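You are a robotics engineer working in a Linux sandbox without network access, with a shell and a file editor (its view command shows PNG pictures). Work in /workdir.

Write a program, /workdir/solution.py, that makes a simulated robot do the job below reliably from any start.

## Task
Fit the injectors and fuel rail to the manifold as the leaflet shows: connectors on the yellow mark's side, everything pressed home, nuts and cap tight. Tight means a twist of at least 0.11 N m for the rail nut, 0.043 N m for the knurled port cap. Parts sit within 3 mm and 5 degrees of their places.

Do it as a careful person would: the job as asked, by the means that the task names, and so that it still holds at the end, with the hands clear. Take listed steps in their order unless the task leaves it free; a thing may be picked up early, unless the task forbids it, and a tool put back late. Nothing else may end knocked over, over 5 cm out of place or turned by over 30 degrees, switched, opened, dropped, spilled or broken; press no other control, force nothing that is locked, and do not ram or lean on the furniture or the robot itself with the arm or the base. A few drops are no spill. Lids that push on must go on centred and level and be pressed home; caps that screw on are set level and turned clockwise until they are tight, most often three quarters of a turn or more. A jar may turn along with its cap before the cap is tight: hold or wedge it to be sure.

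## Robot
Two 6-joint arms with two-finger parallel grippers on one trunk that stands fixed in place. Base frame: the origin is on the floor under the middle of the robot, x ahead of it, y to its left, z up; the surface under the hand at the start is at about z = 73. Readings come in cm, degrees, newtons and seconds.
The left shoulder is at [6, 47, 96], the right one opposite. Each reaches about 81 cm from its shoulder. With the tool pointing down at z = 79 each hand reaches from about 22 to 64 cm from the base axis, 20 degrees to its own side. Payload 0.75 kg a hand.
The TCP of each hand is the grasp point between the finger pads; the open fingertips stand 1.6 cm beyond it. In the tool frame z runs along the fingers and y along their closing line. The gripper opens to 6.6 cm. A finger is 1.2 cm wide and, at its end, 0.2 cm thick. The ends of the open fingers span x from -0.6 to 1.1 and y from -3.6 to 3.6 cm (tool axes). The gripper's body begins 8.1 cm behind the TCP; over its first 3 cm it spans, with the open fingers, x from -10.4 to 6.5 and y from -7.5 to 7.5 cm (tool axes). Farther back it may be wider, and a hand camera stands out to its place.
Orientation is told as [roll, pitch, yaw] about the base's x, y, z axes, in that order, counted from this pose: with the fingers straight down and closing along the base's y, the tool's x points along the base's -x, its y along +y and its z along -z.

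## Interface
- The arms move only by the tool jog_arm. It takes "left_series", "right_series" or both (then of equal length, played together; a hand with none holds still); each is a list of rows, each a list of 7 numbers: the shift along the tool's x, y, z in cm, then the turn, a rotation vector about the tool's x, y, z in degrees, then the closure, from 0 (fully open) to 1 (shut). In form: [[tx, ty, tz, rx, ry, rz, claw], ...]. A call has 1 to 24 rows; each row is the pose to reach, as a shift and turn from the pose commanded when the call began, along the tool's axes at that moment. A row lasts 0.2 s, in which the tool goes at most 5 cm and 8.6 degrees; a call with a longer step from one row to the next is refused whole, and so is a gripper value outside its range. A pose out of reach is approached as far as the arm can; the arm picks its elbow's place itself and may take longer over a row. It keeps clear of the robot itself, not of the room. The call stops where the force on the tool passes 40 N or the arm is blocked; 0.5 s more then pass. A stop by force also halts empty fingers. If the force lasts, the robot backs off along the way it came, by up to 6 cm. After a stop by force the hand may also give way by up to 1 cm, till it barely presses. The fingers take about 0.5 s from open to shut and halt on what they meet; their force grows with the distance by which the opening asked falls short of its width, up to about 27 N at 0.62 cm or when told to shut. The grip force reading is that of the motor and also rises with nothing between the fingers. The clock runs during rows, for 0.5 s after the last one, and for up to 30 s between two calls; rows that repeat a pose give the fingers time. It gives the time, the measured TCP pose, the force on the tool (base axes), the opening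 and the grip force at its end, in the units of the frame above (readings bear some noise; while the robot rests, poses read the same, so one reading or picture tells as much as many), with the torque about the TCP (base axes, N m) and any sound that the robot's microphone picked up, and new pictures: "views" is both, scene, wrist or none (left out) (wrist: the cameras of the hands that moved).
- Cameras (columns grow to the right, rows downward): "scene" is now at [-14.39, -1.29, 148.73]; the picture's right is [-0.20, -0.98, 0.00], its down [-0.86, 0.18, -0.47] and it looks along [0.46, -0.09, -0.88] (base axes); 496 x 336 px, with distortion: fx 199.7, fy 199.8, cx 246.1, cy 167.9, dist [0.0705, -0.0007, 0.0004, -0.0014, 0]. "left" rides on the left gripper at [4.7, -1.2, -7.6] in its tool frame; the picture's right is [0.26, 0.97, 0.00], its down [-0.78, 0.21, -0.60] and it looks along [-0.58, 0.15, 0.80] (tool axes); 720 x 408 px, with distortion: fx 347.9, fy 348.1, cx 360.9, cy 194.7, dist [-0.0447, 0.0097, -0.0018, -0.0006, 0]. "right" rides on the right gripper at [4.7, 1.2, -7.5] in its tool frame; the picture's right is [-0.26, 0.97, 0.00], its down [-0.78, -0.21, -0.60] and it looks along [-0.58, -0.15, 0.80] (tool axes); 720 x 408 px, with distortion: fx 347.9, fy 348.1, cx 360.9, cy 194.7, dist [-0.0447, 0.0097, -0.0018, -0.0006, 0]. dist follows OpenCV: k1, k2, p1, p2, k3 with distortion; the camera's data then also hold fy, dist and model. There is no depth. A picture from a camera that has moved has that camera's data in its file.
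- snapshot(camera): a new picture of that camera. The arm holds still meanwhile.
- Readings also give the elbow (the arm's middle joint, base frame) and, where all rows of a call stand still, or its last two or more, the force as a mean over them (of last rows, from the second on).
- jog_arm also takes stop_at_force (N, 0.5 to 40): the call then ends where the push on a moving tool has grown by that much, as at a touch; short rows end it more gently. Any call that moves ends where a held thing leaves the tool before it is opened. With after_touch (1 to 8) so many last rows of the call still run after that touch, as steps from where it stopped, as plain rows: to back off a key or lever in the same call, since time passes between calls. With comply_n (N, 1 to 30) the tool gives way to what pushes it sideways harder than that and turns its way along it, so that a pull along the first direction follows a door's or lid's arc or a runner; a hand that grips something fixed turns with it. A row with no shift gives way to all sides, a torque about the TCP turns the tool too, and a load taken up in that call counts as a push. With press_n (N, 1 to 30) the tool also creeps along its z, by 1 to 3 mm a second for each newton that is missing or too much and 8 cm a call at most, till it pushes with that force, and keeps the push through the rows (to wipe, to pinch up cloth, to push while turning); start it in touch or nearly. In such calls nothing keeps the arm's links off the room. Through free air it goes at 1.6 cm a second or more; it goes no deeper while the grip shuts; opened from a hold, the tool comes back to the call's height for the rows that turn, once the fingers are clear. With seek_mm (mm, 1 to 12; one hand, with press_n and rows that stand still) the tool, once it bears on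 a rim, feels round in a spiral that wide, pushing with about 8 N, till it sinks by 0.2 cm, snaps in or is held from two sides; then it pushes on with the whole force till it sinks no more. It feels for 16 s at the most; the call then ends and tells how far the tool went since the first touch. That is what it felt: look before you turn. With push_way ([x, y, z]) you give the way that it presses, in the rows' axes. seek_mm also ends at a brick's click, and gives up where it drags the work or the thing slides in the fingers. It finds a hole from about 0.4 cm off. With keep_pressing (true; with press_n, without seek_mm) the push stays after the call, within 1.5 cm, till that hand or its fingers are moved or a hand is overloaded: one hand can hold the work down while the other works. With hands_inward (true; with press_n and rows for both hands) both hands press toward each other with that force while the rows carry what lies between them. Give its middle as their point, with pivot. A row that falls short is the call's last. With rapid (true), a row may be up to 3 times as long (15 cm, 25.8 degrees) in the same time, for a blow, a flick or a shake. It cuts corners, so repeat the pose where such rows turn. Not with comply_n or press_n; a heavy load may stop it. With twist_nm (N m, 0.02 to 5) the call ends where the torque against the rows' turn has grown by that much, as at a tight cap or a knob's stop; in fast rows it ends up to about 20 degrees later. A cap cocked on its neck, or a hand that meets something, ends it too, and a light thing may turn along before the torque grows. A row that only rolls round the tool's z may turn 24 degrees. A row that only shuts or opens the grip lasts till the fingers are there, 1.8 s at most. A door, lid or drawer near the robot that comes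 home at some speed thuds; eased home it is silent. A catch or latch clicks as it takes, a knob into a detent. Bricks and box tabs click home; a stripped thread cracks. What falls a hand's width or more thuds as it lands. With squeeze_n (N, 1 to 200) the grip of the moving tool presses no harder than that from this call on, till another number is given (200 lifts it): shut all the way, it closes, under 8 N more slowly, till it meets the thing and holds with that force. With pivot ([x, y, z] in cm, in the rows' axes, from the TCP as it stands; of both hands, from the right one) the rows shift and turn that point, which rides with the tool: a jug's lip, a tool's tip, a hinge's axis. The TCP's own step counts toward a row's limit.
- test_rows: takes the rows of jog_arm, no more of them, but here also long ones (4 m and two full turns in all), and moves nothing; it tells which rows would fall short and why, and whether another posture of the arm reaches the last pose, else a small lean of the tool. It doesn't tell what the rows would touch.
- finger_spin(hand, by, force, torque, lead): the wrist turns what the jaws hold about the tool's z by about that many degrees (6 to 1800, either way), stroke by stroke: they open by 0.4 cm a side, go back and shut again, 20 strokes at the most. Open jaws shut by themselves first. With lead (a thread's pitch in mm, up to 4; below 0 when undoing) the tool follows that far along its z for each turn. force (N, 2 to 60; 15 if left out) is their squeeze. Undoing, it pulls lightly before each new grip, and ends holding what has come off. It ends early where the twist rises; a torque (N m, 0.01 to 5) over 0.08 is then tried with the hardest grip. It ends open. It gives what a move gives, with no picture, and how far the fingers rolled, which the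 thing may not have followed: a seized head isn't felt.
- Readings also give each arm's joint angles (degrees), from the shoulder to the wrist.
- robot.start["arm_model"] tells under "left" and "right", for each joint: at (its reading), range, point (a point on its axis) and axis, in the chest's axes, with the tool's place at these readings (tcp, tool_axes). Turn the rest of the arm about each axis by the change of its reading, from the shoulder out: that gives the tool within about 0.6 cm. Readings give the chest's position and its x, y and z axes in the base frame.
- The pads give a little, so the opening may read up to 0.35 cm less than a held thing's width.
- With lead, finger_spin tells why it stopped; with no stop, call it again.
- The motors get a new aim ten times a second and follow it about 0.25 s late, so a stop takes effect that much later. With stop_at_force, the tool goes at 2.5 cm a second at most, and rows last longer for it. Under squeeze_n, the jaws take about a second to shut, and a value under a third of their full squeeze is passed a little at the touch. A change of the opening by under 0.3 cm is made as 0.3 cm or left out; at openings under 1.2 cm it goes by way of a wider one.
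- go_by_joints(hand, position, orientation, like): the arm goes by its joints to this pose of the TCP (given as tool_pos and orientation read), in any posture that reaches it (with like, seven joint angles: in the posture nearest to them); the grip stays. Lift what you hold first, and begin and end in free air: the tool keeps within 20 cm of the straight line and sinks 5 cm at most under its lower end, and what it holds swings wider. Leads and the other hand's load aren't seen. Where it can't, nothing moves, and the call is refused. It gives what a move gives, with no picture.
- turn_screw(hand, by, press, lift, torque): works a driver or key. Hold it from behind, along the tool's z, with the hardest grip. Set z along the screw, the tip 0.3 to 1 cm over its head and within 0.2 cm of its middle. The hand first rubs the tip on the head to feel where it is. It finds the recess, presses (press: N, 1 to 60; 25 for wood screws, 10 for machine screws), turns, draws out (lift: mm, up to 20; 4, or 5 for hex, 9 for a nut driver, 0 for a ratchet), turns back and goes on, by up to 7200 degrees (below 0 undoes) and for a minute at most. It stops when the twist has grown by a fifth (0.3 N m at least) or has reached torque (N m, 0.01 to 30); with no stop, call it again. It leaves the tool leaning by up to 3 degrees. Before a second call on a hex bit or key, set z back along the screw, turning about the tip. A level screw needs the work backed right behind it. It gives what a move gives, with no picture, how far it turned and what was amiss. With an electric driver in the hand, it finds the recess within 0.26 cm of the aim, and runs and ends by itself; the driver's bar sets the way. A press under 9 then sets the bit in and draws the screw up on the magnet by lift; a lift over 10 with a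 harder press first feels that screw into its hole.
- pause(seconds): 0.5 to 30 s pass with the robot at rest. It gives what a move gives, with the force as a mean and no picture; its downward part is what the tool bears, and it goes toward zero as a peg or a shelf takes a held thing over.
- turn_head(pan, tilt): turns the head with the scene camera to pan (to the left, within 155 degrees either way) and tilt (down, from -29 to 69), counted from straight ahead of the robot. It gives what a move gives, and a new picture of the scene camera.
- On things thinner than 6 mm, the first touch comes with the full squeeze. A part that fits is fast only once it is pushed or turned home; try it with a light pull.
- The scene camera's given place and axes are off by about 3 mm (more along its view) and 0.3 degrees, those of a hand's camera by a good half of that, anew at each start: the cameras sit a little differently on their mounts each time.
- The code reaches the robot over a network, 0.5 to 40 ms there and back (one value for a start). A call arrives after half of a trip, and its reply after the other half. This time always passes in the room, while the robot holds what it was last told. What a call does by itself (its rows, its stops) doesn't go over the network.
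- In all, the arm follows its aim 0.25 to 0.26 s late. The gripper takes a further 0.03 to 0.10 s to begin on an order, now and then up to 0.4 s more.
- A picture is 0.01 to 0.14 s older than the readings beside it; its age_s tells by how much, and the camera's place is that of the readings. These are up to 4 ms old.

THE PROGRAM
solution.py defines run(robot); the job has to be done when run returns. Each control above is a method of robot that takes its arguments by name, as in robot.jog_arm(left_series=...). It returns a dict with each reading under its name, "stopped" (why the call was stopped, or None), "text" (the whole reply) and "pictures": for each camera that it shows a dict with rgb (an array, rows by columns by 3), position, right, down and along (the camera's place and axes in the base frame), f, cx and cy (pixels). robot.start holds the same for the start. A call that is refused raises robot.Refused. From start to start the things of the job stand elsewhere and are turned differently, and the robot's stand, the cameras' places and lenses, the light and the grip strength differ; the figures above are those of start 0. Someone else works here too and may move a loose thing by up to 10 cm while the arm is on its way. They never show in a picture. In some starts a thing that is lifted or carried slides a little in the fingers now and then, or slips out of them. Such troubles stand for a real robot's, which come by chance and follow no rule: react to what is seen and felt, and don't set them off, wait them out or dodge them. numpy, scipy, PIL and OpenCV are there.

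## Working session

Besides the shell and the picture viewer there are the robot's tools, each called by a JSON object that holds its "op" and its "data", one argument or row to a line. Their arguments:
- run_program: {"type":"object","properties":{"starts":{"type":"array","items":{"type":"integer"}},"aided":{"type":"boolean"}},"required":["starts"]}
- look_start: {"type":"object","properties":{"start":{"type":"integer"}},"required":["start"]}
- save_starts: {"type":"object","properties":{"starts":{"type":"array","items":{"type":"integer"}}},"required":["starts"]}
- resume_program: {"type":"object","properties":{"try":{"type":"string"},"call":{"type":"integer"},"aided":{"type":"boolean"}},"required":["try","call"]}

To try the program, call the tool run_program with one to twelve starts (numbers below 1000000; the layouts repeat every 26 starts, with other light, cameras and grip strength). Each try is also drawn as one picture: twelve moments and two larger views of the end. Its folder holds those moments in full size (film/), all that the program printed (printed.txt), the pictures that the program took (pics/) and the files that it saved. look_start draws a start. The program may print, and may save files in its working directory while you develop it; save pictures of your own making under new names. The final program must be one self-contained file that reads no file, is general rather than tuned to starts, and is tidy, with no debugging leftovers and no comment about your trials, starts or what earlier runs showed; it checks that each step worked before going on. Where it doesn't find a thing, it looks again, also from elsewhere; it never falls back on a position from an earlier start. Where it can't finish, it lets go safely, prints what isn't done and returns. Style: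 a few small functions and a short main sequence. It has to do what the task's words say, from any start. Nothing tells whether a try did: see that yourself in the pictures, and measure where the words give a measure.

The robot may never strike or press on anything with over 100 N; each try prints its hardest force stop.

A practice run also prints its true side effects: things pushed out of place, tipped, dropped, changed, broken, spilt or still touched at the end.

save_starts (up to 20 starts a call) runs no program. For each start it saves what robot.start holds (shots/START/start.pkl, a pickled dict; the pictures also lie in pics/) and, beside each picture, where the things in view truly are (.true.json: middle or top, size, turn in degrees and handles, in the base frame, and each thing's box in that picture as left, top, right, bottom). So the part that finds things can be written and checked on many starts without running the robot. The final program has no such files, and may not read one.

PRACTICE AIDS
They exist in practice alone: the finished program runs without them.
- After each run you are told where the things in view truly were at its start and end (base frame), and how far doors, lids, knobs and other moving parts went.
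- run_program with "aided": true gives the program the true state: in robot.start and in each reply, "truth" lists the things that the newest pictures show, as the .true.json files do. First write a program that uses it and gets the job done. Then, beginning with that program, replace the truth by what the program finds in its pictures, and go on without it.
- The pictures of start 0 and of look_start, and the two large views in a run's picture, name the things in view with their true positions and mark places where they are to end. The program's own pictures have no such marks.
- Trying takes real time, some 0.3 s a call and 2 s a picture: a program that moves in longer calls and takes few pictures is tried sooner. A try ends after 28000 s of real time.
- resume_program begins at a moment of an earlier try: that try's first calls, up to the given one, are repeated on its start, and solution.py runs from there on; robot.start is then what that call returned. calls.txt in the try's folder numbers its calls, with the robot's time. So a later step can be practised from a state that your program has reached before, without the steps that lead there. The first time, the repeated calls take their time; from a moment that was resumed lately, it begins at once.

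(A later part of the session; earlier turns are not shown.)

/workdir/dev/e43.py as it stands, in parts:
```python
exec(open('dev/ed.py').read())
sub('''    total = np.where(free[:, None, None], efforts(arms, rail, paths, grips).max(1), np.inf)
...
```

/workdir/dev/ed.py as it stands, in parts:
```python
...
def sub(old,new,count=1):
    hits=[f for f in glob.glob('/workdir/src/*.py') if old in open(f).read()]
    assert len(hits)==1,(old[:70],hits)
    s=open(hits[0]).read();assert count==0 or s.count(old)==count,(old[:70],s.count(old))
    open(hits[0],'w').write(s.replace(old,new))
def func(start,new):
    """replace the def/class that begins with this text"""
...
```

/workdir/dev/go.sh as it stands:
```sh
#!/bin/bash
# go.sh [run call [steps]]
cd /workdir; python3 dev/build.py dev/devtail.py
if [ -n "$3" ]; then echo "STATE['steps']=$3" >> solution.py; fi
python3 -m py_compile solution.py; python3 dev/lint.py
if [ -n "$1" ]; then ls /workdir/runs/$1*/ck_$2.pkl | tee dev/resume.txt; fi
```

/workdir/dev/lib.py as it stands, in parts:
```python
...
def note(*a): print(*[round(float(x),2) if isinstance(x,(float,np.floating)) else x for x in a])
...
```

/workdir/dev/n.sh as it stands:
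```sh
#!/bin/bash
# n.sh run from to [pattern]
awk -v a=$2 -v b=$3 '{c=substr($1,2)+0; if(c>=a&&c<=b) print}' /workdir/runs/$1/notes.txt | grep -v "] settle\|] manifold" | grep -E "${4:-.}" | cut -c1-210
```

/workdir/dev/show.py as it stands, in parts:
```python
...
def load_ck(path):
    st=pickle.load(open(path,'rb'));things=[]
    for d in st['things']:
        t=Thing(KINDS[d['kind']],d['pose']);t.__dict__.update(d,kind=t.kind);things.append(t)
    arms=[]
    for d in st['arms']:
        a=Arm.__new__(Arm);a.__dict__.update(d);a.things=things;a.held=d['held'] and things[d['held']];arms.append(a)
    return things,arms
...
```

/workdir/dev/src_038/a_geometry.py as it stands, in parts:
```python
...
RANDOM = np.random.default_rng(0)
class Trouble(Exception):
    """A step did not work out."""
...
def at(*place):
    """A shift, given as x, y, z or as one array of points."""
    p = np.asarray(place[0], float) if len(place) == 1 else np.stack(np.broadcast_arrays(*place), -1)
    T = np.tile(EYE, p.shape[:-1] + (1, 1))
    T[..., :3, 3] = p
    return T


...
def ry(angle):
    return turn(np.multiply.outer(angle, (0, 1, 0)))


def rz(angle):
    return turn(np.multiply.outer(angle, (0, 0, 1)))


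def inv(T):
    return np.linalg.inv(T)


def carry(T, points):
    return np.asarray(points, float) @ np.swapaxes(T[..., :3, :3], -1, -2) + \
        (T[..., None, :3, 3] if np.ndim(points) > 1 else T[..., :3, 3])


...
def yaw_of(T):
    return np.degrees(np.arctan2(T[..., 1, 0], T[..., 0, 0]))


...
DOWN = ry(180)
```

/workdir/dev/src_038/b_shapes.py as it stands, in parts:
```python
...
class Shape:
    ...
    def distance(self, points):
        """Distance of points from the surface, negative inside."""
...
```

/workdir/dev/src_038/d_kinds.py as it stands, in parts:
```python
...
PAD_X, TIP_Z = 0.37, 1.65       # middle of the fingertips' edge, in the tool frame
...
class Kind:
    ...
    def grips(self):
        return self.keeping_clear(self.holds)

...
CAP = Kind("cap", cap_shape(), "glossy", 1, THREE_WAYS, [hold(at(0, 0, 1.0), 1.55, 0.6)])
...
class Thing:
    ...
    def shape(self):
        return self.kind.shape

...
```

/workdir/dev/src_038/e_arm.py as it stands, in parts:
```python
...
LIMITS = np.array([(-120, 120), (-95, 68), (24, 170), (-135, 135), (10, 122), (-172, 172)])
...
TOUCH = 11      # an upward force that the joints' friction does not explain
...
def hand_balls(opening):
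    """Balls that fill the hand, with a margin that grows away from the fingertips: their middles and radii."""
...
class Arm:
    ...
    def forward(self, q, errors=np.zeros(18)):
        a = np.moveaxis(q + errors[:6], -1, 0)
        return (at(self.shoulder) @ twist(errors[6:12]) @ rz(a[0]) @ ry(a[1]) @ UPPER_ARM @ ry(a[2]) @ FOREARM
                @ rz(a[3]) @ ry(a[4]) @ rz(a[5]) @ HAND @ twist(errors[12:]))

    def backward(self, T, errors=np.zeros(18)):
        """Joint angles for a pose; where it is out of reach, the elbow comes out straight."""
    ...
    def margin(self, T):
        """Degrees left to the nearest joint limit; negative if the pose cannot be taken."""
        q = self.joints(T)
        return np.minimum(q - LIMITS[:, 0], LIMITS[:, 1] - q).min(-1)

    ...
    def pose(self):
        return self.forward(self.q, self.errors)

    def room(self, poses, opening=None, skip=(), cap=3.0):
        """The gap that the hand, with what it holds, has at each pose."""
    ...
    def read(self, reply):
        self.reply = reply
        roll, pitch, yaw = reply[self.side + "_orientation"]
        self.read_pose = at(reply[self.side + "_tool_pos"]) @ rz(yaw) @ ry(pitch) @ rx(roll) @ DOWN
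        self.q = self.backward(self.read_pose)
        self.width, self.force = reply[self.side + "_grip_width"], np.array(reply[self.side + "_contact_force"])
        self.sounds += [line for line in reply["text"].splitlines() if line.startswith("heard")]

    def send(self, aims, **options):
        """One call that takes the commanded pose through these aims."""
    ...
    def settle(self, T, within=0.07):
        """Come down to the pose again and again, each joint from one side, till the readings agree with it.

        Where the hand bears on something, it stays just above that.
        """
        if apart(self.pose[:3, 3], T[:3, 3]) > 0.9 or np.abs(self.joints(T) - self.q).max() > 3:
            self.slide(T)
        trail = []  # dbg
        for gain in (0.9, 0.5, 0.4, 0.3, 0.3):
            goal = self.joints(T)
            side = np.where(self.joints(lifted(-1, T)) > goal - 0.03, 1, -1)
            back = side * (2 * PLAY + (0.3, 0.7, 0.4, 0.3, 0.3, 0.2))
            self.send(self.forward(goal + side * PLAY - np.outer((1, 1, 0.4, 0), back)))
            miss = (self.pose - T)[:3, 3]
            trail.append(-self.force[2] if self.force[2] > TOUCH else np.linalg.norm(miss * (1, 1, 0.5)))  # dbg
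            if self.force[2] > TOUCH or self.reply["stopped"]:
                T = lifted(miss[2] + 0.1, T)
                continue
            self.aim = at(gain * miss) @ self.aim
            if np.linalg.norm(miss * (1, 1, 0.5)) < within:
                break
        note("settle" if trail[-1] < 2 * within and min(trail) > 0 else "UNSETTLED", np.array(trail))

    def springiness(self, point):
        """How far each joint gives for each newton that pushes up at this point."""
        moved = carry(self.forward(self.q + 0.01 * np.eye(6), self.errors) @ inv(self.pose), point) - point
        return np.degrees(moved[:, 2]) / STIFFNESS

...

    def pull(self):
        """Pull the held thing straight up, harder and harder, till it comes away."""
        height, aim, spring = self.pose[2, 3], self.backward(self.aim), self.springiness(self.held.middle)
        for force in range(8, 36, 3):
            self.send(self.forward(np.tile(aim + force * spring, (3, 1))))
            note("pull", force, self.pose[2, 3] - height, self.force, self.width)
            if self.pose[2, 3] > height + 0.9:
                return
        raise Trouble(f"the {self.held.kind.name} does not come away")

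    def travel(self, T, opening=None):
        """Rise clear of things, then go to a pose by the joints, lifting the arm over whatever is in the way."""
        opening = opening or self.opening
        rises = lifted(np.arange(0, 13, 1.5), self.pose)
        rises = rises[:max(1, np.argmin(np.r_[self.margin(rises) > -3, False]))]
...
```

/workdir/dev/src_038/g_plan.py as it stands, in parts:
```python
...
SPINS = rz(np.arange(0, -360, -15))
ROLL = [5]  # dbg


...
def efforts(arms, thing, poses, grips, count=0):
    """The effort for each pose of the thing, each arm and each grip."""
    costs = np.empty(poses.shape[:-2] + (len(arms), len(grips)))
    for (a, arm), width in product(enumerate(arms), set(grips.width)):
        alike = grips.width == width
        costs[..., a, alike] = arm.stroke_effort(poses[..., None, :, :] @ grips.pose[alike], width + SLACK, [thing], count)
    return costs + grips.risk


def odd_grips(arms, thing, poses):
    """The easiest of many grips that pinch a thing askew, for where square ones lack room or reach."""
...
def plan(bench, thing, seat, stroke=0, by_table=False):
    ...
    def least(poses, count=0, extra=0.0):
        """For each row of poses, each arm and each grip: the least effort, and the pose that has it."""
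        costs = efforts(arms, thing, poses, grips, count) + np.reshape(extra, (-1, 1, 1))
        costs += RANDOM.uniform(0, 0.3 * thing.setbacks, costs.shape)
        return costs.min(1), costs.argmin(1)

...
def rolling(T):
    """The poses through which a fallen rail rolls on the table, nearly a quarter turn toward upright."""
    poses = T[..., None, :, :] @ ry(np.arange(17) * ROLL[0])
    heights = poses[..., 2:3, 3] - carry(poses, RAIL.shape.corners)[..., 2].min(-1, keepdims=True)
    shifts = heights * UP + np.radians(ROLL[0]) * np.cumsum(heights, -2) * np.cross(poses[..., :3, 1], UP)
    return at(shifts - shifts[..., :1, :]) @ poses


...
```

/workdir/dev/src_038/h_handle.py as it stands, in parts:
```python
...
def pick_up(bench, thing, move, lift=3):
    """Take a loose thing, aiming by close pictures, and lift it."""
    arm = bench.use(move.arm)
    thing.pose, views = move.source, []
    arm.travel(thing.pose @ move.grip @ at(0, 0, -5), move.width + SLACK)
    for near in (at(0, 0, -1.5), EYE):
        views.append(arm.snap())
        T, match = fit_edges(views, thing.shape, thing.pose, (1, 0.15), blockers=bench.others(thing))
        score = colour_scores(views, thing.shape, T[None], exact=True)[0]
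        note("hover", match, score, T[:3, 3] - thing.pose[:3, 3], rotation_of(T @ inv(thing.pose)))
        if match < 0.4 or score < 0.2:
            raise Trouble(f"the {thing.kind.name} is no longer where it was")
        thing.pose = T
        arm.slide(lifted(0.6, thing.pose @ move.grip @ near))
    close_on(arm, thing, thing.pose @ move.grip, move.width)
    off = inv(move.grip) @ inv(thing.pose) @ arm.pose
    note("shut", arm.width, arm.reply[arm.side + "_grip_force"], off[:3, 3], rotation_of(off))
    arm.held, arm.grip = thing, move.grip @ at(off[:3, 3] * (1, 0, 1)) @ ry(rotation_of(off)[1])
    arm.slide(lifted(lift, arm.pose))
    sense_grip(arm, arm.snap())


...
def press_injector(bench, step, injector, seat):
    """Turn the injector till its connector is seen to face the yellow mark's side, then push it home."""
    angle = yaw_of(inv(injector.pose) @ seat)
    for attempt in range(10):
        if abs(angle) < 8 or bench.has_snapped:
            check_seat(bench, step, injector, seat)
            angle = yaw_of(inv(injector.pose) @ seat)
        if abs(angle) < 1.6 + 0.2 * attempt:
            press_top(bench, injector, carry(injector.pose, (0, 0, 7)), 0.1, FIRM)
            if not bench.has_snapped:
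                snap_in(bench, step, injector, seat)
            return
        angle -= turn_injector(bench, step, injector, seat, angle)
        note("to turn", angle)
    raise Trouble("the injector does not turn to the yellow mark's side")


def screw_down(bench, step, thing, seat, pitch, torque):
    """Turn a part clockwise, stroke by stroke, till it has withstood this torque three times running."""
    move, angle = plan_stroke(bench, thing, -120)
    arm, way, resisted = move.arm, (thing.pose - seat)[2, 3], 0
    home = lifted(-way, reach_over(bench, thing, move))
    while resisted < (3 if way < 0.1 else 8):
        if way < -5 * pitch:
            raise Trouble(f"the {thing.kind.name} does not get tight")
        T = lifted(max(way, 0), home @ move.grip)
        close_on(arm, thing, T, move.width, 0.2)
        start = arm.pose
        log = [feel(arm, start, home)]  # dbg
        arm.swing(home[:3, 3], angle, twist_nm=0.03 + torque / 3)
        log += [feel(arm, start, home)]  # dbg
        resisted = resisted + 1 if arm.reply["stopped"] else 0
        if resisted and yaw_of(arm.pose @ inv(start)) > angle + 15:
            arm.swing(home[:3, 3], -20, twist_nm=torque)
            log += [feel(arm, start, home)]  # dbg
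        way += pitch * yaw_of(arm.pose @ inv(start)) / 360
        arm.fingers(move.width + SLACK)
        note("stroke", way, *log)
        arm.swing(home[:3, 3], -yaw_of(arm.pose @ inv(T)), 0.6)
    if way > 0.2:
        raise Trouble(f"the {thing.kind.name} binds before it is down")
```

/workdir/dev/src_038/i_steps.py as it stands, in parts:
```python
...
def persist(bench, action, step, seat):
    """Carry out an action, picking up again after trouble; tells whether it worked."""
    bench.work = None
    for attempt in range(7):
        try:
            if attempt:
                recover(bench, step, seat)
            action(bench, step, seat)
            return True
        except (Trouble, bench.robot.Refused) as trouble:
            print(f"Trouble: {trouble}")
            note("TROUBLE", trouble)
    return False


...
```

```bash
cd /workdir; dev/n.sh 038_start41 1800 2000 | grep -v "settle\|in hand\|manifold" | cut -c1-150; echo; dev/n.sh 038_start51 1300 1400 | grep -v "settle\|in hand\|manifold" | cut -c1-150
```

```text
[1804] stroke 0.14 (-0 w1.33 M0.21 d0.00) (-75 w1.33 M0.13 d0.04)
[1809] stroke 0.11 (-0 w1.33 M0.24 d0.00) (-75 w1.33 M0.10 d0.01)
[1814] stroke 0.09 (0 w1.33 M-0.15 d0.00) (-75 w1.33 M0.17 d0.01)
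[1819] stroke 0.06 (0 w1.33 M0.17 d0.00) (-74 w1.33 M0.21 d0.03)
[1824] stroke 0.04 (-0 w1.33 M0.19 d0.00) (-75 w1.33 M0.16 d0.05)
[1829] stroke 0.01 (-0 w1.33 M0.22 d0.00) (-75 w1.33 M0.11 d0.04)
[1834] stroke -0.02 (0 w1.33 M-0.09 d0.00) (-75 w1.33 M0.09 d0.01)
[1839] stroke -0.04 (0 w1.48 M0.11 d0.00) (-75 w1.48 M0.18 d0.04)
[1844] stroke -0.07 (-0 w1.33 M0.22 d0.00) (-75 w1.33 M0.12 d0.05)
[1849] stroke -0.09 (-0 w1.33 M-0.15 d0.00) (-75 w1.33 M0.18 d0.01)
[1854] stroke -0.12 (-0 w1.44 M-0.21 d0.00) (-75 w1.33 M0.17 d0.02)
[1859] stroke -0.15 (0 w1.33 M0.23 d0.00) (-75 w1.33 M0.13 d0.03)
[1864] stroke -0.17 (-0 w1.33 M0.18 d0.00) (-75 w1.33 M0.13 d0.03)
[1869] stroke -0.2 (0 w1.33 M-0.08 d0.00) (-74 w1.48 M0.34 d0.10)
[1876] stroke -0.22 (0 w1.40 M0.36 d0.00) (-74 w1.48 M0.30 d0.05)
[1882] stroke -0.22 (0 w1.36 M-0.08 d0.00) (-0 w1.36 M-0.01 d0.08*) (-1 w1.40 M0.01 d0.08*)
[1888] stroke -0.25 (0 w1.36 M0.37 d0.00) (-74 w1.48 M0.29 d0.03)
[1893] stroke -0.28 (-0 w1.36 M0.33 d0.00) (-74 w1.48 M0.38 d0.02)
[1898] stroke -0.3 (0 w1.36 M0.27 d0.00) (-74 w1.48 M0.37 d0.03)
[1903] stroke -0.33 (-0 w1.33 M0.32 d0.00) (-74 w1.48 M0.38 d0.04)
[1909] stroke -0.35 (-0 w1.36 M0.27 d0.00) (-74 w1.48 M0.34 d0.18)
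[1914] stroke -0.38 (0 w1.33 M0.30 d0.00) (-75 w1.48 M0.40 d0.13)
[1921] stroke -0.38 (-0 w1.33 M-0.04 d0.00) (-0 w1.33 M-0.04 d0.10*) (-1 w1.33 M-0.06 d0.14*)
[1928] width 2.34 1.5
[1928] TROUBLE the fingers missed the nut
[1928] CHECKPOINT trouble cpu 179
[1936] check seat nut True 2 0.79 0.71 [ 0.02  0.02 -0.1 ] 2 54.97 | true [60.7, 8.0] z [85.0, 86.0] tilt 0 yaw -26 mine-true [ 0.2  0.3 -0. ]
[1936] plan stroke left 0.95 37.5 4
[1942] width 2.34 1.5
[1942] TROUBLE the fingers missed the nut
[1942] CHECKPOINT trouble cpu 180
[1950] check seat nut True 2 0.8 0.7 [ 0.01  0.01 -0.07] 0 -0.0 | true [60.7, 8.0] z [85.0, 86.0] tilt 0 yaw -26 mine-true [0.2 0.3 0. ]
[1950] plan stroke left 1.03 37.5 5
[1959] stroke -0.09 (0 w1.33 M0.23 d0.00) (-74 w1.44 M0.32 d0.08)
[1965] stroke -0.09 (0 w1.33 M-0.08 d0.00) (-0 w1.33 M-0.04 d0.10*) (-1 w1.33 M-0.04 d0.13*)
[1971] stroke -0.09 (-0 w1.33 M0.05 d0.00) (-0 w1.33 M-0.12 d0.03*) (-1 w1.36 M-0.01 d0.03*)
[1978] stroke -0.09 (-0 w1.33 M-0.08 d0.00) (-0 w1.33 M-0.12 d0.04*) (-1 w1.36 M0.04 d0.09*)
[1985] check seat nut True 2 0.8 0.71 [-0.    0.01 -0.09] 1 60.9 | true [60.7, 8.0] z [85.0, 86.0] tilt 0 yaw -27 mine-true [0.2 0.3 0. ]
[1985] DONE nut | true [60.7, 8.0] z [85.0, 86.0] tilt 0 yaw -27 mine-true [0.2 0.3 0.1]
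[1985] CHECKPOINT before regulator cpu 181
[1991] inspect regulator [0.49] [67.96 26.25 75.08] 90.21 | true [70.0, 27.3] z [73.0, 77.1] tilt 90 yaw -147 mine-true [ 0.1  0.2 -0. ]
[1991] plan regulator left relay cost 1.16 7.12 pitch 112.5 top False hold w4.15s0.0
[1994] hover 0.55 0.82 [-0.1  -0.02  0.1 ] [ 0.01 -0.02 -0.36]
[1997] hover 0.51 0.82 [0.01 0.01 0.02] [-0.22  0.35 -0.29]

[1304] stroke 0.32 (-0 w1.46 M0.08 d0.00) (-75 w1.32 M0.09 d0.02)
[1309] stroke 0.3 (-0 w1.43 M0.10 d0.00) (-75 w1.32 M0.13 d0.04)
[1315] stroke 0.27 (-0 w1.43 M-0.09 d0.00) (-75 w1.32 M0.09 d0.02)
[1321] stroke 0.24 (0 w1.46 M-0.09 d0.00) (-75 w1.32 M0.09 d0.10)
[1326] stroke 0.22 (-0 w1.32 M-0.05 d0.00) (-75 w1.32 M0.07 d0.07)
[1331] stroke 0.19 (0 w1.46 M0.10 d0.00) (-75 w1.32 M0.05 d0.09)
[1339] stroke 0.17 (-0 w1.51 M-0.01 d0.00) (-75 w1.51 M0.17 d0.07)
[1340]    ! jog_arm stopped in row 7 (right hand): the force on the tool passed its limit at 40 N (the readings are from after the stop); 
[1340] TROUBLE the right arm was stopped: stopped in row 7 (right hand): the force on the tool passed its limit at 40 N (the readings are from after t
[1340] CHECKPOINT trouble cpu 175
[1341] travel room 0.95 0.75
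[1347] check seat nut True 2 0.78 0.68 [0.04 0.02 0.14] 1 0.01 | true [55.7, -2.0] z [85.3, 86.3] tilt 0 yaw -60 mine-true [-0.4  0.4 -0.1]
[1347] plan stroke right 0.51 37.5 5
[1356] stroke 0.11 (-0 w1.32 M0.05 d0.00) (-75 w1.32 M0.08 d0.11)
[1361] stroke 0.08 (0 w1.46 M0.00 d0.00) (-75 w1.32 M0.09 d0.06)
[1366] stroke 0.06 (0 w1.49 M0.12 d0.00) (-75 w1.49 M0.06 d0.07)
[1372] stroke 0.03 (-0 w1.32 M-0.12 d0.00) (-75 w1.32 M0.11 d0.08)
[1377] stroke 0.01 (-0 w1.43 M0.09 d0.00) (-75 w1.32 M0.07 d0.04)
[1384] stroke -0.02 (0 w1.49 M-0.08 d0.00) (-75 w1.46 M0.18 d0.10)
[1389] stroke -0.05 (0 w1.32 M0.00 d0.00) (-75 w1.32 M0.10 d0.09)
[1394] stroke -0.07 (0 w1.46 M0.06 d0.00) (-75 w1.32 M0.04 d0.03)
[1399] stroke -0.1 (-0 w1.43 M-0.07 d0.00) (-75 w1.32 M0.07 d0.05)
```

```bash
cd /workdir; cat > dev/t102.py <<'EOF'
import re,glob,sys,numpy as np
for f in sorted(sum([glob.glob(f'runs/{b}*/notes.txt') for b in sys.argv[1:]],[])):
    seq=[];lean=0
    for l in open(f):
        if 'plan stroke' in l: lean=l.split()[-2]
        m=re.match(r'\[(\d+)\] stroke (\S+) (.*)',l)
        if m:
            g=re.findall(r'\((\S+) w(\S+) M(\S+) d([\d.]+)(\*?)\)',m[3])
            seq.append((float(m[2]),float(g[1][2]),g[1][4]=='*',float(g[-1][0]),float(g[-1][2])))
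        if 'DONE' in l and seq:
            first=next((i for i,s in enumerate(seq) if s[2] and s[0]<0.1),len(seq))
            free=[s[1] for s in seq[:max(first-2,1)]]
            print(f[5:16],l.split()[2],lean,'n',len(seq),'false',sum(s[2] for s in seq[:first]),'freemax %.2f'%max(free),'way %.2f'%seq[-1][0],' '.join(f"{s[3]:.0f}{'*' if s[2] else ''}/{s[4]:.2f}" for s in seq[first-2:])[:110]); seq=[]
EOF
python3 dev/t102.py 036 038
```

```text
036_start27 nut 22.5 n 22 false 0 freemax 0.15 way -0.12 -120/0.15 -120/0.12 -68*/-0.07 -120/0.02 -15*/-0.06 -8*/-0.08 -8*/-0.11
036_start27 nut 15.0 n 24 false 0 freemax 0.11 way -0.25 -119/0.15 -119/0.18 -29*/-0.04 -119/0.19 -118*/0.07 -31*/0.00 -33*/0.04
036_start27 cap 0.0 n 11 false 0 freemax 0.09 way 0.01 -120/0.03 -120/0.04 -60*/-0.08 -11*/-0.15 -15*/-0.13
036_start29 nut 7.5 n 20 false 0 freemax 0.07 way -0.08 -120/0.03 -120/0.00 -38*/0.02 -39*/0.02 -24*/0.00
036_start29 nut 0.0 n 20 false 0 freemax 0.10 way -0.08 -120/-0.02 -120/0.08 -65*/-0.25 -10*/-0.02 -10*/0.01
036_start29 cap 15.0 n 14 false 0 freemax 0.10 way -0.02 -120/0.07 -120/0.06 -42*/-0.11 -9*/-0.14 -118/0.26 -8*/-0.16 -7*/-0.18 -9*/-0.15
036_start52 nut 30.0 n 23 false 0 freemax 0.16 way -0.15 -120/0.16 -120/0.14 -49*/-0.08 -118/0.45 -118/0.48 -12*/-0.14 -1*/-0.05 -1*/0.01
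036_start52 nut 7.5 n 22 false 0 freemax 0.09 way -0.11 -120/0.03 -120/0.04 -48*/-0.17 -117/0.34 -2*/0.03 -1*/0.08 -1*/0.02
036_start52 cap 0.0 n 11 false 0 freemax 0.08 way 0.01 -120/0.00 -120/-0.02 -81*/-0.10 -14*/-0.11 -8*/-0.11
038_start28 nut 30.0 n 20 false 0 freemax 0.14 way -0.12 -119/0.18 -120/0.18 -49*/-0.02 -41*/-0.03 -120*/0.13
038_start28 nut 7.5 n 20 false 0 freemax 0.05 way -0.06 -120/0.04 -120/0.03 -44*/-0.17 -1*/0.01 -2*/0.00
038_start28 cap 0.0 n 11 false 0 freemax 0.06 way 0.01 -120/0.03 -120/0.00 -49*/-0.09 -12*/-0.12 -11*/-0.11
038_start32 nut 22.5 n 21 false 0 freemax 0.16 way -0.10 -120/-0.09 -120/0.06 -12*/-0.08 -13*/-0.14 -14*/-0.03
038_start32 nut 0.0 n 20 false 0 freemax 0.09 way -0.08 -120/-0.07 -120/-0.01 -28*/-0.19 -21*/-0.01 -34*/-0.10
038_start32 cap 7.5 n 15 false 0 freemax 0.03 way -0.05 -120/-0.01 -118/0.23 -8*/-0.12 -12*/-0.09 -118/0.24 -7*/-0.14 -11*/-0.17 -10*/-0.14
038_start38 nut 0.0 n 19 false 0 freemax 0.09 way -0.06 -120/0.11 -120/0.07 -66*/0.19 -39*/0.13 -61*/0.03
038_start38 nut 0.0 n 20 false 0 freemax 0.12 way -0.08 -120/0.06 -120/-0.04 -65*/-0.16 -11*/0.03 -11*/0.03
038_start38 cap 0.0 n 11 false 0 freemax 0.08 way 0.01 -120/-0.01 -120/-0.03 -61*/-0.07 -14*/-0.11 -16*/-0.15
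038_start41 nut 37.5 n 38 false 0 freemax 0.20 way -0.24 -75/0.13 -74/0.36 -11*/0.02 -11*/-0.04 -12*/0.04
038_start41 nut 37.5 n 46 false 0 freemax 0.21 way -0.09 -74/0.34 -74/0.30 -1*/0.01 -74/0.29 -74/0.38 -74/0.37 -74/0.38 -74/0.34 -75/0.40 -1*/-0.06 -74/0.32 -1*/-0.04 
038_start41 cap 22.5 n 11 false 0 freemax 0.14 way 0.01 -120/0.10 -120/0.07 -58*/-0.06 -19*/-0.21 -17*/-0.21
038_start47 nut 37.5 n 24 false 0 freemax 0.30 way -0.22 -120/0.15 -119/0.28 -28*/-0.02 -120/0.34 -120/0.36 -53*/-0.16 -30*/-0.03 -32*/-0.04
038_start47 nut 0.0 n 20 false 0 freemax 0.09 way -0.06 -120/0.03 -120/0.02 -38*/-0.16 -4*/-0.12 -6*/-0.16
038_start47 cap 15.0 n 11 false 0 freemax 0.11 way 0.00 -120/0.06 -120/0.04 -51*/-0.06 -40*/-0.06 -25*/-0.12
038_start48 nut 22.5 n 20 false 0 freemax 0.13 way -0.08 -120/0.11 -120/0.14 -76*/0.30 -1*/-0.03 -1*/-0.03
038_start48 nut 0.0 n 20 false 0 freemax 0.07 way -0.07 -120/0.02 -120/0.01 -36*/-0.20 -20*/0.06 -21*/0.02
038_start48 cap 0.0 n 11 false 0 freemax 0.08 way 0.01 -120/0.05 -120/0.02 -64*/-0.07 -14*/-0.11 -15*/-0.11
038_start50 nut 0.0 n 20 false 0 freemax 0.11 way -0.06 -120/0.07 -120/0.02 -44*/-0.19 -3*/0.01 -2*/-0.07
038_start50 nut 0.0 n 20 false 0 freemax 0.12 way -0.07 -120/0.07 -120/0.00 -55*/-0.14 -3*/-0.03 -3*/0.01
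038_start50 cap 0.0 n 11 false 0 freemax 0.07 way 0.01 -120/0.02 -120/0.00 -52*/-0.10 -12*/-0.17 -14*/-0.14
038_start51 nut 37.5 n 35 false 0 freemax 0.18 way -0.20 -75/0.14 -74/0.38 -0*/0.11 -0*/0.12 -0*/0.04
038_start51 nut 7.5 n 20 false 0 freemax 0.11 way -0.10 -120/0.08 -120/0.05 -91*/-0.14 -22*/-0.05 -25*/-0.08
038_start51 cap 37.5 n 25 false 0 freemax 0.13 way -0.24 -120/0.17 -120/0.08 -58*/-0.06 -119/0.31 -119/0.34 -21*/-0.09 -119/0.42 -21*/-0.06 -22*/0.27 -119/0.35 -21*/-0
```

```bash
cd /workdir; ls runs/037_start18; grep -v settle runs/037_start18/notes.txt | head -30 | cut -c1-200; cat dev/t26.py; cat dev/lib.py
```

```text
pics
exec(open('/workdir/dev/lib.py').read())
import os
def setup(d):
    o,views,things=loadrun(d);fn=f'runs/{d}/found.pkl';K={k.name:k for k in LOOSE}
    things+=[Thing(K[n],T) for n,T in pickle.load(open(fn,'rb'))]
    return things,fakearms(o,things)
def load_ck(path):
    st=pickle.load(open(path,'rb'))
    KINDS={k.name:k for k in LOOSE+(MANIFOLD,LEAFLET,base_plate().kind)}
    things=[]
    for d in st['things']:
        t=Thing(KINDS[d['kind']],d['pose']);t.__dict__.update(d,kind=t.kind);things.append(t)
    arms=[]
    for d in st['arms']:
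        a=Arm.__new__(Arm);a.__dict__.update(d);a.things=things;a.held=d['held'] and things[d['held']];arms.append(a)
    return things,arms
def tight(m,t):
    T=m.source@m.grip;r=m.arm.room(T[None],m.width+SLACK,[t])[0];g=m.arm.margin(T)
    if r<-0.05 or g<6: out.append(f'<room {r:.2f} margin {g:.0f} lean {180-tilt_of(T):.0f}>')
if __name__=='__main__':
  only=[a for a in sys.argv[1:] if a.isalpha()]
  for d in [a for a in sys.argv[1:] if not a.isalpha()]:
    things,arms=load_ck(d) if d.endswith('pkl') else setup(d);M=things[1].pose;print('==',d,M[:2,3]);B=Bench.__new__(Bench);B.things,B.arms,B.table=things,arms,np.maximum(M[:2,3]+np.array([(-21,-59),(45,59)]),(23,-99))
    out=[];note=lambda *a:out.append(f'{a[2][0]}{a[3][0]} {a[5]:.1f}+{a[6]:.1f} p{a[8]:.0f}{"T" if a[10] else "u"}{a[12] if a[12][-2:]!="s0" else ""}' if a[0]=='plan' else '' if a[0]=='find' else f'S{a[1][0]}{a[2]:.1f} p{a[3]:.0f} n{a[4]}')
    for step in STEPS[4:]:
        for t in things:
            if t.kind is step.kind and is_cramped(arms,t,Thing(RAIL,M@RAIL_SEAT[0])):
                try: m=plan(B,t,M@step.seats[0],by_table=True);tight(m,t);t.pose=m.target
                except Trouble: out.append('FAIL')
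                print('early',t.kind.name,out);out.clear()
    for step in STEPS:
        k=step.kind;t0=time.time()
        for g in sorted(M@step.seats,key=lambda T:abs(T[1,3])):
            mine=[t for t in things if t.kind is k and not t.fitted]
            if not mine: out.append('MISSING');continue
            t=min(mine,key=lambda t:apart(t.middle,g[:3,3]))
            if not only or k.name in only:
              for n in range(4):
                try: m=plan(B,t,g,stroke=60*(k in(NUT,CAP)));Q,done=m.target,m.is_last;tight(m,t)
                except Trouble as e: out.append(f'FAIL{t.middle.round()}{t.pose[:3,2].round(1)}');break
                t.pose=Q
                if done: break
              if k is INJECTOR: out.append(f'y{yaw_of(t.pose):.0f}')
            t.pose=g;t.fitted=True
            if k in (NUT,CAP,INJECTOR) and (not only or k.name in only):
                try: plan_stroke(type('B',(),dict(arms=arms,busy=None)),t,-120)
                except Trouble: out.append('NOSTROKE')
            out.append('|')
        if not only or k.name in only: print(f'{k.name:9}',' '.join(out),round(time.time()-t0,1))
        out.clear()
import glob,pickle,json,sys,time
sys.path.insert(0,'/workdir/v');from mont import mont
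for _f in sorted(glob.glob('/workdir/src/[a-z]_*.py')): exec(compile(open(_f).read(),_f,'exec'))
np.set_printoptions(precision=2,suppress=True,linewidth=170)
def draw(view,items,scale=2):
    im=cv2.resize(view.rgb,None,fx=scale,fy=scale,interpolation=cv2.INTER_CUBIC)
    for shape,T in items:
        _,uv,n=view.outline(shape,T)
        for p,q in zip(uv,n):
            t=q[::-1]*[1,-1]*0.5
            cv2.line(im,tuple((((p-t)+.5)*scale*16-8).astype(int)),tuple((((p+t)+.5)*scale*16-8).astype(int)),(255,0,255) ,1,cv2.LINE_AA,4)
    return im
def crop(v,P,cm=4,size=240,items=()):
    P=np.array(P,float);u=v.project(P[None])[0];half=cm*v.focus[0]/apart(P,v.eye);scale=size/2/half
    M=np.array([[scale,0,size/2-scale*u[0]],[0,scale,size/2-scale*u[1]]])
    im=cv2.warpAffine(v.rgb,M,(size,size),flags=cv2.INTER_CUBIC)
    for shape,T in items:
        _,uv,n=v.outline(shape,T)
        for p in uv:
            cv2.circle(im,tuple((16*(M@np.r_[p,1])).astype(int)),8,(255,0,255),-1,cv2.LINE_AA,4)
    return im
def oldviews():
    out=[]
    for d in pickle.load(open('/workdir/dev/views3.pkl','rb')):
        if d['width']<6.4: continue
        v=View.__new__(View);v.rgb=d['rgb'];v.free=d['free'];v.pose=d['T'];v.dist=d['dist'];K=d['K'];v.focus=np.array([K[0,0],K[1,1]]);v.centre=K[:2,2].copy();v.run=d['run'];v.i=d['i'];out.append(v)
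    return out
def note(*a): print(*[round(float(x),2) if isinstance(x,(float,np.floating)) else x for x in a])
def unpack(ds):
    out=[]
    for d in ds:
        v=View.__new__(View);v.__dict__.update(d);out.append(v)
    return out
NAMES={'tested injector':'injector','orange injector seal':'seal','rail spacer':'spacer','rail nut':'nut','red fuel rail':'rail','pressure regulator':'regulator','drilled board':'board','knurled port cap':'cap','leaflet':'leaflet'}
def truth(s):
    out=[]
    for f in glob.glob(f'/workdir/shots/{s%26}/pics/*.true.json'):
        j=json.load(open(f))
        for t in (j if isinstance(j,list) else j['things']):
            if not any(o[0]==NAMES[t['name']] and apart(o[1],t['centre'])<0.1 for o in out): out.append((NAMES[t['name']],np.array(t['centre']),t.get('tilt',0)))
    return out
def bbc(t):
    c=carry(t.pose,t.shape.corners);return (c.min(0)+c.max(0))/2
def loadrun(d):
    o=pickle.load(open(f'/workdir/runs/{d}/out.pkl','rb'))
    K={k.name:k for k in LOOSE+(MANIFOLD,LEAFLET)}
    things=[base_plate()]+[Thing(K[n],T,True) for n,T in o['things'][1:]]
    return o,unpack(o['left']['views'])+unpack(o['right']['views']),things
def fakearms(o,things):
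    arms=[]
    for side in('left','right'):
        A=Arm.__new__(Arm);A.side=side;A.sign=1 if side=='left' else -1;A.shoulder=np.array([6,47*A.sign,96.]);A.things=things
        A.errors=o[side]['errors'];A.mount=o[side]['mount'];A.held=None;A.opening=WIDE;arms.append(A)
    return armsgrep: runs/037_start18/notes.txt: No such file or directory
```

```bash
cd /workdir; ls -d runs/*start18 runs/*start44 2>/dev/null; ls runs/*start18/ck_* runs/*start18/found.pkl 2>/dev/null | head; nproc; ls runs/037_start18/pics
```

```text
runs/009_start18
runs/030_start18
runs/031_start18
runs/032_start18
runs/037_start18
runs/009_start18/found.pkl
runs/030_start18/ck_125.pkl
runs/032_start18/ck_1002.pkl
runs/032_start18/ck_1074.pkl
runs/032_start18/ck_140.pkl
runs/032_start18/ck_146.pkl
runs/032_start18/ck_152.pkl
runs/032_start18/ck_158.pkl
runs/032_start18/ck_164.pkl
runs/032_start18/ck_170.pkl
2
000_left.json
000_left.png
000_right.json
000_right.png
000_scene.json
000_scene.png
```

```bash
cd /workdir; cat > dev/t103.py <<'EOF'
exec(open('/workdir/dev/show.py').read().split("if __name")[0])
things,arms=load_ck('runs/032_start18/ck_140.pkl')
for t in things: print(t.kind.name,t.pose[:3,3],round(yaw_of(t.pose)))
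cap=[t for t in things if t.kind is CAP][0]
c=cap.pose[:3,3]
for arm in arms:
    n=40000
    R=rz(RANDOM.uniform(0,360,n)); R=R@ry(RANDOM.uniform(0,70,n))@inv(R)@DOWN@rz(RANDOM.uniform(0,360,n))
    for op in (0.1,2.0,2.55):
      for dx,dz in ((0,0.7),(0.3,0.7),(0.6,0.7),(0,1.1),(0.3,1.1),(0.6,1.1),(0,1.6),(0.5,1.6)):
        T=at(c+(dx,0,dz))@R@at(-PAD_X,0,-TIP_Z)
        m=arm.margin(T);T=T[m>0]
        if not len(T): print(arm.side,'none');break
        r=arm.room(T,op,[cap]);k=r.argmax()
        print(arm.side,op,dx,dz,len(T),'room %.2f'%r[k],'z',T[k][:3,2],'y',T[k][:3,1],'margin',arm.margin(T[k]).round())
EOF
python3 dev/t103.py
```

```text
base [0. 0. 0.] 0
manifold [47.6  -0.09 73.01] 0
leaflet [70.16 -6.51 72.99] 0
rail [ 33.18 -13.37  72.97] 1
board [54.18 32.01 73.16] 180
regulator [44.91 35.2  75.12] 119
injector [30.53 25.89 73.87] -163
injector [34.77  9.48 73.93] 27
injector [34.04 36.91 73.84] 178
injector [57.57 14.41 74.65] -7
seal [41.96  3.49 72.96] -145
seal [39.96 15.56 72.99] 90
seal [47.2  23.85 73.02] -150
seal [45.69 30.4  73.  ] 129
spacer [39.53  8.65 73.07] -37
spacer [ 43.52 -20.6   73.06] 65
nut [ 60.24 -36.68  72.95] 157
nut [ 54.41 -26.64  72.95] -99
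cap [61.36 -4.38 72.92] 127
left none
left none
left none
right 0.1 0 0.7 2326 room -1.33 z [ 0.35  0.47 -0.81] y [0.87 0.17 0.47] margin 0.0
right 0.1 0.3 0.7 2137 room -1.12 z [ 0.34  0.58 -0.74] y [-0.29  0.81  0.51] margin 0.0
right 0.1 0.6 0.7 1952 room -1.16 z [ 0.35  0.58 -0.73] y [-0.85 -0.13 -0.51] margin 1.0
right 0.1 0 1.1 2510 room -1.08 z [ 0.32  0.51 -0.8 ] y [-0.78 -0.33 -0.52] margin 1.0
right 0.1 0.3 1.1 2327 room -0.97 z [ 0.33  0.55 -0.77] y [0.88 0.1  0.46] margin 1.0
right 0.1 0.6 1.1 2137 room -0.73 z [ 0.33  0.55 -0.77] y [0.88 0.1  0.46] margin 0.0
right 0.1 0 1.6 2726 room -0.56 z [ 0.3   0.52 -0.8 ] y [0.86 0.21 0.46] margin 0.0
right 0.1 0.5 1.6 2418 room -0.47 z [ 0.32  0.53 -0.78] y [0.79 0.3  0.53] margin 0.0
right 2.0 0 0.7 2326 room -1.38 z [ 0.34  0.58 -0.74] y [-0.29  0.81  0.51] margin 1.0
right 2.0 0.3 0.7 2137 room -1.10 z [ 0.34  0.58 -0.74] y [-0.29  0.81  0.51] margin 0.0
right 2.0 0.6 0.7 1952 room -1.22 z [ 0.4   0.49 -0.77] y [-0.43  0.85  0.31] margin 1.0
right 2.0 0 1.1 2510 room -1.08 z [ 0.29  0.66 -0.7 ] y [-0.35  0.75  0.56] margin 0.0
right 2.0 0.3 1.1 2327 room -1.03 z [ 0.31  0.66 -0.69] y [-0.27  0.76  0.6 ] margin 0.0
right 2.0 0.6 1.1 2137 room -0.84 z [ 0.34  0.58 -0.74] y [-0.29  0.81  0.51] margin 0.0
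right 2.0 0 1.6 2726 room -0.62 z [ 0.27  0.57 -0.78] y [ 0.45 -0.79 -0.43] margin 0.0
right 2.0 0.5 1.6 2418 room -0.64 z [ 0.27  0.65 -0.71] y [ 0.46 -0.74 -0.5 ] margin 0.0
right 2.55 0 0.7 2326 room -1.36 z [ 0.34  0.58 -0.74] y [-0.29  0.81  0.51] margin 1.0
right 2.55 0.3 0.7 2137 room -1.09 z [ 0.34  0.58 -0.74] y [-0.29  0.81  0.51] margin 0.0
right 2.55 0.6 0.7 1952 room -1.22 z [ 0.4   0.49 -0.77] y [-0.43  0.85  0.31] margin 1.0
right 2.55 0 1.1 2510 room -1.08 z [ 0.29  0.66 -0.7 ] y [-0.35  0.75  0.56] margin 0.0
right 2.55 0.3 1.1 2327 room -1.01 z [ 0.31  0.66 -0.69] y [-0.27  0.76  0.6 ] margin 0.0
right 2.55 0.6 1.1 2137 room -0.84 z [ 0.34  0.58 -0.74] y [-0.29  0.81  0.51] margin 0.0
right 2.55 0 1.6 2726 room -0.59 z [ 0.27  0.57 -0.78] y [ 0.45 -0.79 -0.43] margin 0.0
right 2.55 0.5 1.6 2418 room -0.64 z [ 0.27  0.65 -0.71] y [ 0.46 -0.74 -0.5 ] margin 0.0
```

```bash
cd /workdir; cat > dev/t103.py <<'EOF'
exec(open('/workdir/dev/show.py').read().split("if __name")[0])
things,arms=load_ck('runs/032_start18/ck_140.pkl')
cap=[t for t in things if t.kind is CAP][0]
c=cap.pose[:3,3];arm=arms[1]
print(arm.errors)
print(pickle.load(open('shots/18/start.pkl','rb'))['arm_model']['right']['joints'] if 'joints' in pickle.load(open('shots/18/start.pkl','rb'))['arm_model']['right'] else '')
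LIMITS[2,0]=float(sys.argv[1])
n=60000
R=rz(RANDOM.uniform(0,90,n)); R=R@ry(-RANDOM.uniform(15,70,n))@inv(R)@DOWN@rz(RANDOM.uniform(0,360,n))
for op in (0.1,3,6.6):
  for d in ((0,1,1.1),(-0.7,0.7,1.1),(-1,0,1.1),(-0.7,-0.7,1.1),(0,-1,1.1),(0,0,1.5)):
    T=np.concatenate([at(c+d)@R[i::4]@at(-x,-s*op/2,-TIP_Z) for i,(x,s) in enumerate(product((0.1,0.7),(1,-1)))])
    m=arm.margin(T);T=T[m>0]
    r=arm.room(T,op,[cap]);k=r.argmax()
    p,rad=hand_balls(op);g=things[1].shape.distance(carry(inv(things[1].pose)@T[k],p))-rad
    print(op,d,len(T),'room %.2f'%r[k],'z',T[k][:3,2],'y',T[k][:3,1],'margin',arm.margin(T[k]).round(),p[g.argmin()])
EOF
python3 dev/t103.py 24
```

```text
[-1.12  0.88 -0.8   2.92 -2.39 -1.01  0.34 -0.07 -0.2  -0.27 -0.09  0.25 -0.04 -0.09 -0.   -0.03 -0.03 -0.03]

0.1 (0, 1, 1.1) 15616 room -1.17 z [ 0.37  0.57 -0.73] y [-0.53  0.78  0.33] margin 1.0 [ 5.4  1.2 -8.2]
0.1 (-0.7, 0.7, 1.1) 19813 room -1.15 z [ 0.3   0.57 -0.76] y [-0.58  0.75  0.33] margin 0.0 [ 1.33  1.09 -2.35]
0.1 (-1, 0, 1.1) 23950 room -1.11 z [ 0.27  0.6  -0.76] y [-0.4   0.78  0.48] margin 1.0 [ 1.49 -1.38 -3.55]
0.1 (-0.7, -0.7, 1.1) 25125 room -0.82 z [ 0.29  0.53 -0.8 ] y [-0.39  0.83  0.41] margin 1.0 [ 1.33  1.09 -2.35]
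0.1 (0, -1, 1.1) 22869 room -0.56 z [ 0.29  0.57 -0.77] y [-0.42  0.8   0.43] margin 0.0 [ 5.4 -1.2 -8.2]
0.1 (0, 0, 1.5) 20439 room -0.42 z [ 0.31  0.59 -0.75] y [-0.4   0.79  0.46] margin 0.0 [ 5.4  1.2 -8.2]
3 (0, 1, 1.1) 15779 room -1.19 z [ 0.45  0.47 -0.76] y [-0.49  0.84  0.23] margin 2.0 [ 1.49  2.83 -3.55]
3 (-0.7, 0.7, 1.1) 20082 room -1.07 z [ 0.35  0.51 -0.78] y [-0.4   0.84  0.37] margin 1.0 [ 1.33  2.54 -2.35]
3 (-1, 0, 1.1) 23903 room -0.99 z [ 0.2   0.7  -0.68] y [-0.51  0.67  0.54] margin 0.0 [1.02 1.96 0.05]
3 (-0.7, -0.7, 1.1) 24896 room -0.77 z [ 0.2   0.7  -0.68] y [-0.51  0.67  0.54] margin 0.0 [ 1.1   2.11 -0.55]
3 (0, -1, 1.1) 22719 room -0.35 z [ 0.35  0.41 -0.84] y [-0.26  0.9   0.34] margin 1.0 [ 1.55 -2.95 -4.75]
3 (0, 0, 1.5) 20629 room -0.51 z [ 0.28  0.61 -0.74] y [ 0.38 -0.78 -0.5 ] margin 0.0 [-1.26 -2.83 -3.55]
6.6 (0, 1, 1.1) 16772 room -0.79 z [ 0.45  0.36 -0.82] y [-0.32  0.92  0.23] margin 1.0 [ 1.33  4.34 -2.35]
6.6 (-0.7, 0.7, 1.1) 20591 room -0.72 z [ 0.15  0.74 -0.66] y [-0.73  0.53  0.42] margin 0.0 [ 0.6   4.64 -8.9 ]
6.6 (-1, 0, 1.1) 24057 room -0.74 z [ 0.13  0.7  -0.7 ] y [-0.67  0.58  0.46] margin 1.0 [ 0.6   4.64 -8.9 ]
6.6 (-0.7, -0.7, 1.1) 24947 room -0.47 z [ 0.15  0.77 -0.62] y [-0.54  0.59  0.6 ] margin 1.0 [ 1.55 -4.75 -4.75]
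6.6 (0, -1, 1.1) 22961 room -0.35 z [ 0.18  0.65 -0.74] y [ 0.5 -0.7 -0.5] margin 0.0 [-0.08 -3.4   1.55]
6.6 (0, 0, 1.5) 20989 room -0.33 z [ 0.41  0.36 -0.84] y [-0.3   0.92  0.24] margin 2.0 [ 1.33  4.34 -2.35]
```

```bash
cd /workdir; cat > dev/t104.py <<'EOF'
exec(open('/workdir/dev/show.py').read().split("if __name")[0])
things,arms=load_ck('runs/032_start18/ck_140.pkl')
cap=[t for t in things if t.kind is CAP][0]
for x in (61.4,62.4,63.4,64.4,66):
    row=[]
    for y in (-12,-10,-8,-6,-4.4,-3,-1.5,0,2,4):
        cap.pose=at(x,y,73)
        here=cap.pose@SPINS
        g=np.concatenate([CAP.grips,odd_grips(arms,cap,here)]).view(np.recarray)
        row.append(efforts(arms,cap,here,g).min())
    print(x,np.array(row))
EOF
time python3 dev/t104.py
```

```text
61.4 [ 1.78  3.72 12.36   inf   inf   inf   inf   inf   inf   inf]
62.4 [1.32 1.83 3.4   inf  inf  inf  inf  inf  inf  inf]
63.4 [ 0.87  1.44 10.1    inf   inf   inf   inf   inf   inf   inf]
64.4 [0.77 1.16 3.01  inf  inf  inf  inf  inf  inf  inf]
66 [0.57 0.75 2.68  inf  inf  inf  inf  inf  inf  inf]
real	0m13.971s
user	0m13.676s
sys	0m0.250s
```

```bash
cd /workdir; grep -h " hover " runs/03[3-8]*/notes.txt | awk '{ if ($3<0.48 || $4<0.35) print $3"/"$4 }' | sort | tr '\n' ' '; echo; grep -h TROUBLE runs/03[4-8]*/notes.txt | sed 's/^\[[0-9]*\] TROUBLE //' | cut -c1-50 | sort | uniq -c | sort -rn
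```

```text
0.0/-0.64 0.0/0.32 0.16/0.23 0.16/0.27 0.36/0.84 0.37/0.6 0.4/0.55 0.41/0.6 0.41/0.62 0.42/0.85 0.44/0.71 0.46/0.64 0.46/0.79 0.47/0.71 0.47/0.84 0.63/0.33 0.65/0.33 0.67/0.27 0.69/0.33 0.73/0.22 
     18 the injector does not come away
     11 the injector has turned as it went home
      7 the rail slipped from the fingers
      7 the injector does not turn to the yellow mark's si
      6 no loose seal was found
      6 no loose rail was found
      5 there is no way to get hold of the rail
      5 the fingers missed the nut
      4 the rail is no longer where it was
      4 the injector slipped from the fingers
      3 the right arm cannot reach that far
      2 the seal is no longer where it was
      2 the regulator slipped from the fingers
      2 the nut slipped from the fingers
      2 the fingers missed the injector
      1 there is no way to get hold of the injector
      1 the seal slipped from the fingers
      1 the seal is not down on its seat
      1 the right arm was stopped: stopped in row 7 (right
      1 the right arm was stopped: stopped in row 4 (right
      1 the right arm was stopped: stopped in row 2 (right
      1 the right arm was stopped: stopped in row 10 (righ
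      1 the rail is not down on its seat
      1 the rail has slid too far in the fingers
      1 the rail does not go into its seat
      1 the nut has slid too far in the fingers
      1 the left arm was stopped: stopped in row 5 (left h
      1 the left arm was stopped: stopped in row 2 (left h
      1 the left arm cannot reach that far
      1 the injector is no longer where it was
      1 the injector has slid too far in the fingers
      1 the fingers missed the rail
      1 the fingers missed the cap
      1 resumed
```

```bash
cd /workdir; cat dev/ed.py; cat > /tmp/e.py <<'EOF'
exec(open('dev/ed.py').read())
func("    def pull", '''    def pull(self):
        """Pull the held thing straight up, harder and harder, till it is heard to come away."""
        height, aim, spring = self.pose[2, 3], self.backward(self.aim), self.springiness(self.held.middle)
        sounds = len(self.sounds)
        for force in range(8, 50, 3):
            self.send(self.forward(np.tile(aim + force * spring, (3, 1))))
            note("pull", force, self.pose[2, 3] - height, self.force, self.width)
            if len(self.sounds) > sounds:
                return
            if self.pose[2, 3] > height + 0.9 or np.linalg.norm(self.force) > 35:
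                break
        self.send(self.forward(aim + np.outer((0.5, 0), force * spring)))
        raise Trouble(f"the {self.held.kind.name} does not come away")
''')
sub('''            if self.force[2] > TOUCH or self.reply["stopped"]:
                T = lifted''','''            if np.linalg.norm(miss) > 1.3:
                raise Trouble(f"the {self.side} hand is held up")
            if self.force[2] > TOUCH or self.reply["stopped"]:
                T = lifted''')
sub("ROLL = [5]  # dbg\n","")
sub("ry(np.arange(17) * ROLL[0])","ry(np.arange(0, 81, 5))")
sub("np.radians(ROLL[0])","np.radians(5)")
sub('''        costs += RANDOM.uniform(0, 0.3 * thing.setbacks, costs.shape)
''','')
sub("    return costs + grips.risk\n","    return costs + grips.risk + RANDOM.uniform(0, 0.3 * thing.setbacks, costs.shape)\n")
sub('''"""The effort for each pose of the thing, each arm and each grip."""''','''"""The effort for each pose of the thing, each arm and each grip; after setbacks, chance has a say."""''')
sub("if match < 0.4 or score < 0.2:","if match < 0.3 or match + score < 0.7:")
sub('''        resisted = resisted + 1 if arm.reply["stopped"] else 0
''','''        resisted = resisted + 1 if arm.reply["stopped"] or arm.torque[2] > torque + 0.15 else 0
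''')
sub('''        self.width, self.force = reply[self.side + "_grip_width"], np.array(reply[self.side + "_contact_force"])
''','''        self.width = reply[self.side + "_grip_width"]
        self.force, self.torque = np.array([reply[self.side + "_contact_force"], reply[self.side + "_wrist_torque"]])
''')
sub("for attempt in range(7):\n        try","for attempt in range(10):\n        try")
EOF
python3 /tmp/e.py; dev/go.sh; diff -r dev/src_038 src | grep -c '^[<>]'; grep -n "def pull" -A 18 src/e_arm.py
```

```text
import glob
def sub(old,new,count=1):
    hits=[f for f in glob.glob('/workdir/src/*.py') if old in open(f).read()]
    assert len(hits)==1,(old[:70],hits)
    s=open(hits[0]).read();assert count==0 or s.count(old)==count,(old[:70],s.count(old))
    open(hits[0],'w').write(s.replace(old,new))
def func(start,new):
    """replace the def/class that begins with this text"""
    hits=[f for f in glob.glob('/workdir/src/*.py') if start in open(f).read()]
    assert len(hits)==1,(start,hits)
    L=open(hits[0]).read().split('\n');i=next(k for k,l in enumerate(L) if start in l)
    ind=len(L[i])-len(L[i].lstrip());j=i+1
    while j<len(L) and (not L[j].strip() or len(L[j])-len(L[j].lstrip())>ind): j+=1
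    while not L[j-1].strip(): j-=1
    if not new.strip():
        while j<len(L) and not L[j].strip(): j+=1
    open(hits[0],'w').write('\n'.join(L[:i]+(new.strip('\n').split('\n') if new.strip() else [])+L[j:]))
31
212:    def pull(self):
213-        """Pull the held thing straight up, harder and harder, till it is heard to come away."""
214-        height, aim, spring = self.pose[2, 3], self.backward(self.aim), self.springiness(self.held.middle)
215-        sounds = len(self.sounds)
216-        for force in range(8, 50, 3):
217-            self.send(self.forward(np.tile(aim + force * spring, (3, 1))))
218-            note("pull", force, self.pose[2, 3] - height, self.force, self.width)
219-            if len(self.sounds) > sounds:
220-                return
221-            if self.pose[2, 3] > height + 0.9 or np.linalg.norm(self.force) > 35:
222-                break
223-        self.send(self.forward(aim + np.outer((0.5, 0), force * spring)))
224-        raise Trouble(f"the {self.held.kind.name} does not come away")
225-
226-    def travel(self, T, opening=None):
227-        """Rise clear of things, then go to a pose by the joints, lifting the arm over whatever is in the way."""
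228-        opening = opening or self.opening
229-        rises = lifted(np.arange(0, 13, 1.5), self.pose)
230-        rises = rises[:max(1, np.argmin(np.r_[self.margin(rises) > -3, False]))]
```

```bash
cd /workdir; grep -hE "\] (settle|UNSETTLED)" runs/03[3-8]*/notes.txt | sed 's/.*\[ *//; s/\]//' | awk '{m=0; for(i=1;i<=NF;i++) if($i>m) m=$i; if (m>0.55) print $0}' | head -40
```

```text
0.56 0.46 0.35 0.2 
0.6  0.34 0.19
0.34 0.34 0.69 0.81 0.89
0.59 0.54 0.16
0.55 0.57 0.05
0.87 -11.3    0.7    0.45   0.35
0.68 0.12
0.57 0.14
0.35 0.34 0.73 0.56 0.56
1.92 1.92 1.86 1.65 1.61
1.97 1.97 1.97 1.97 1.98
```

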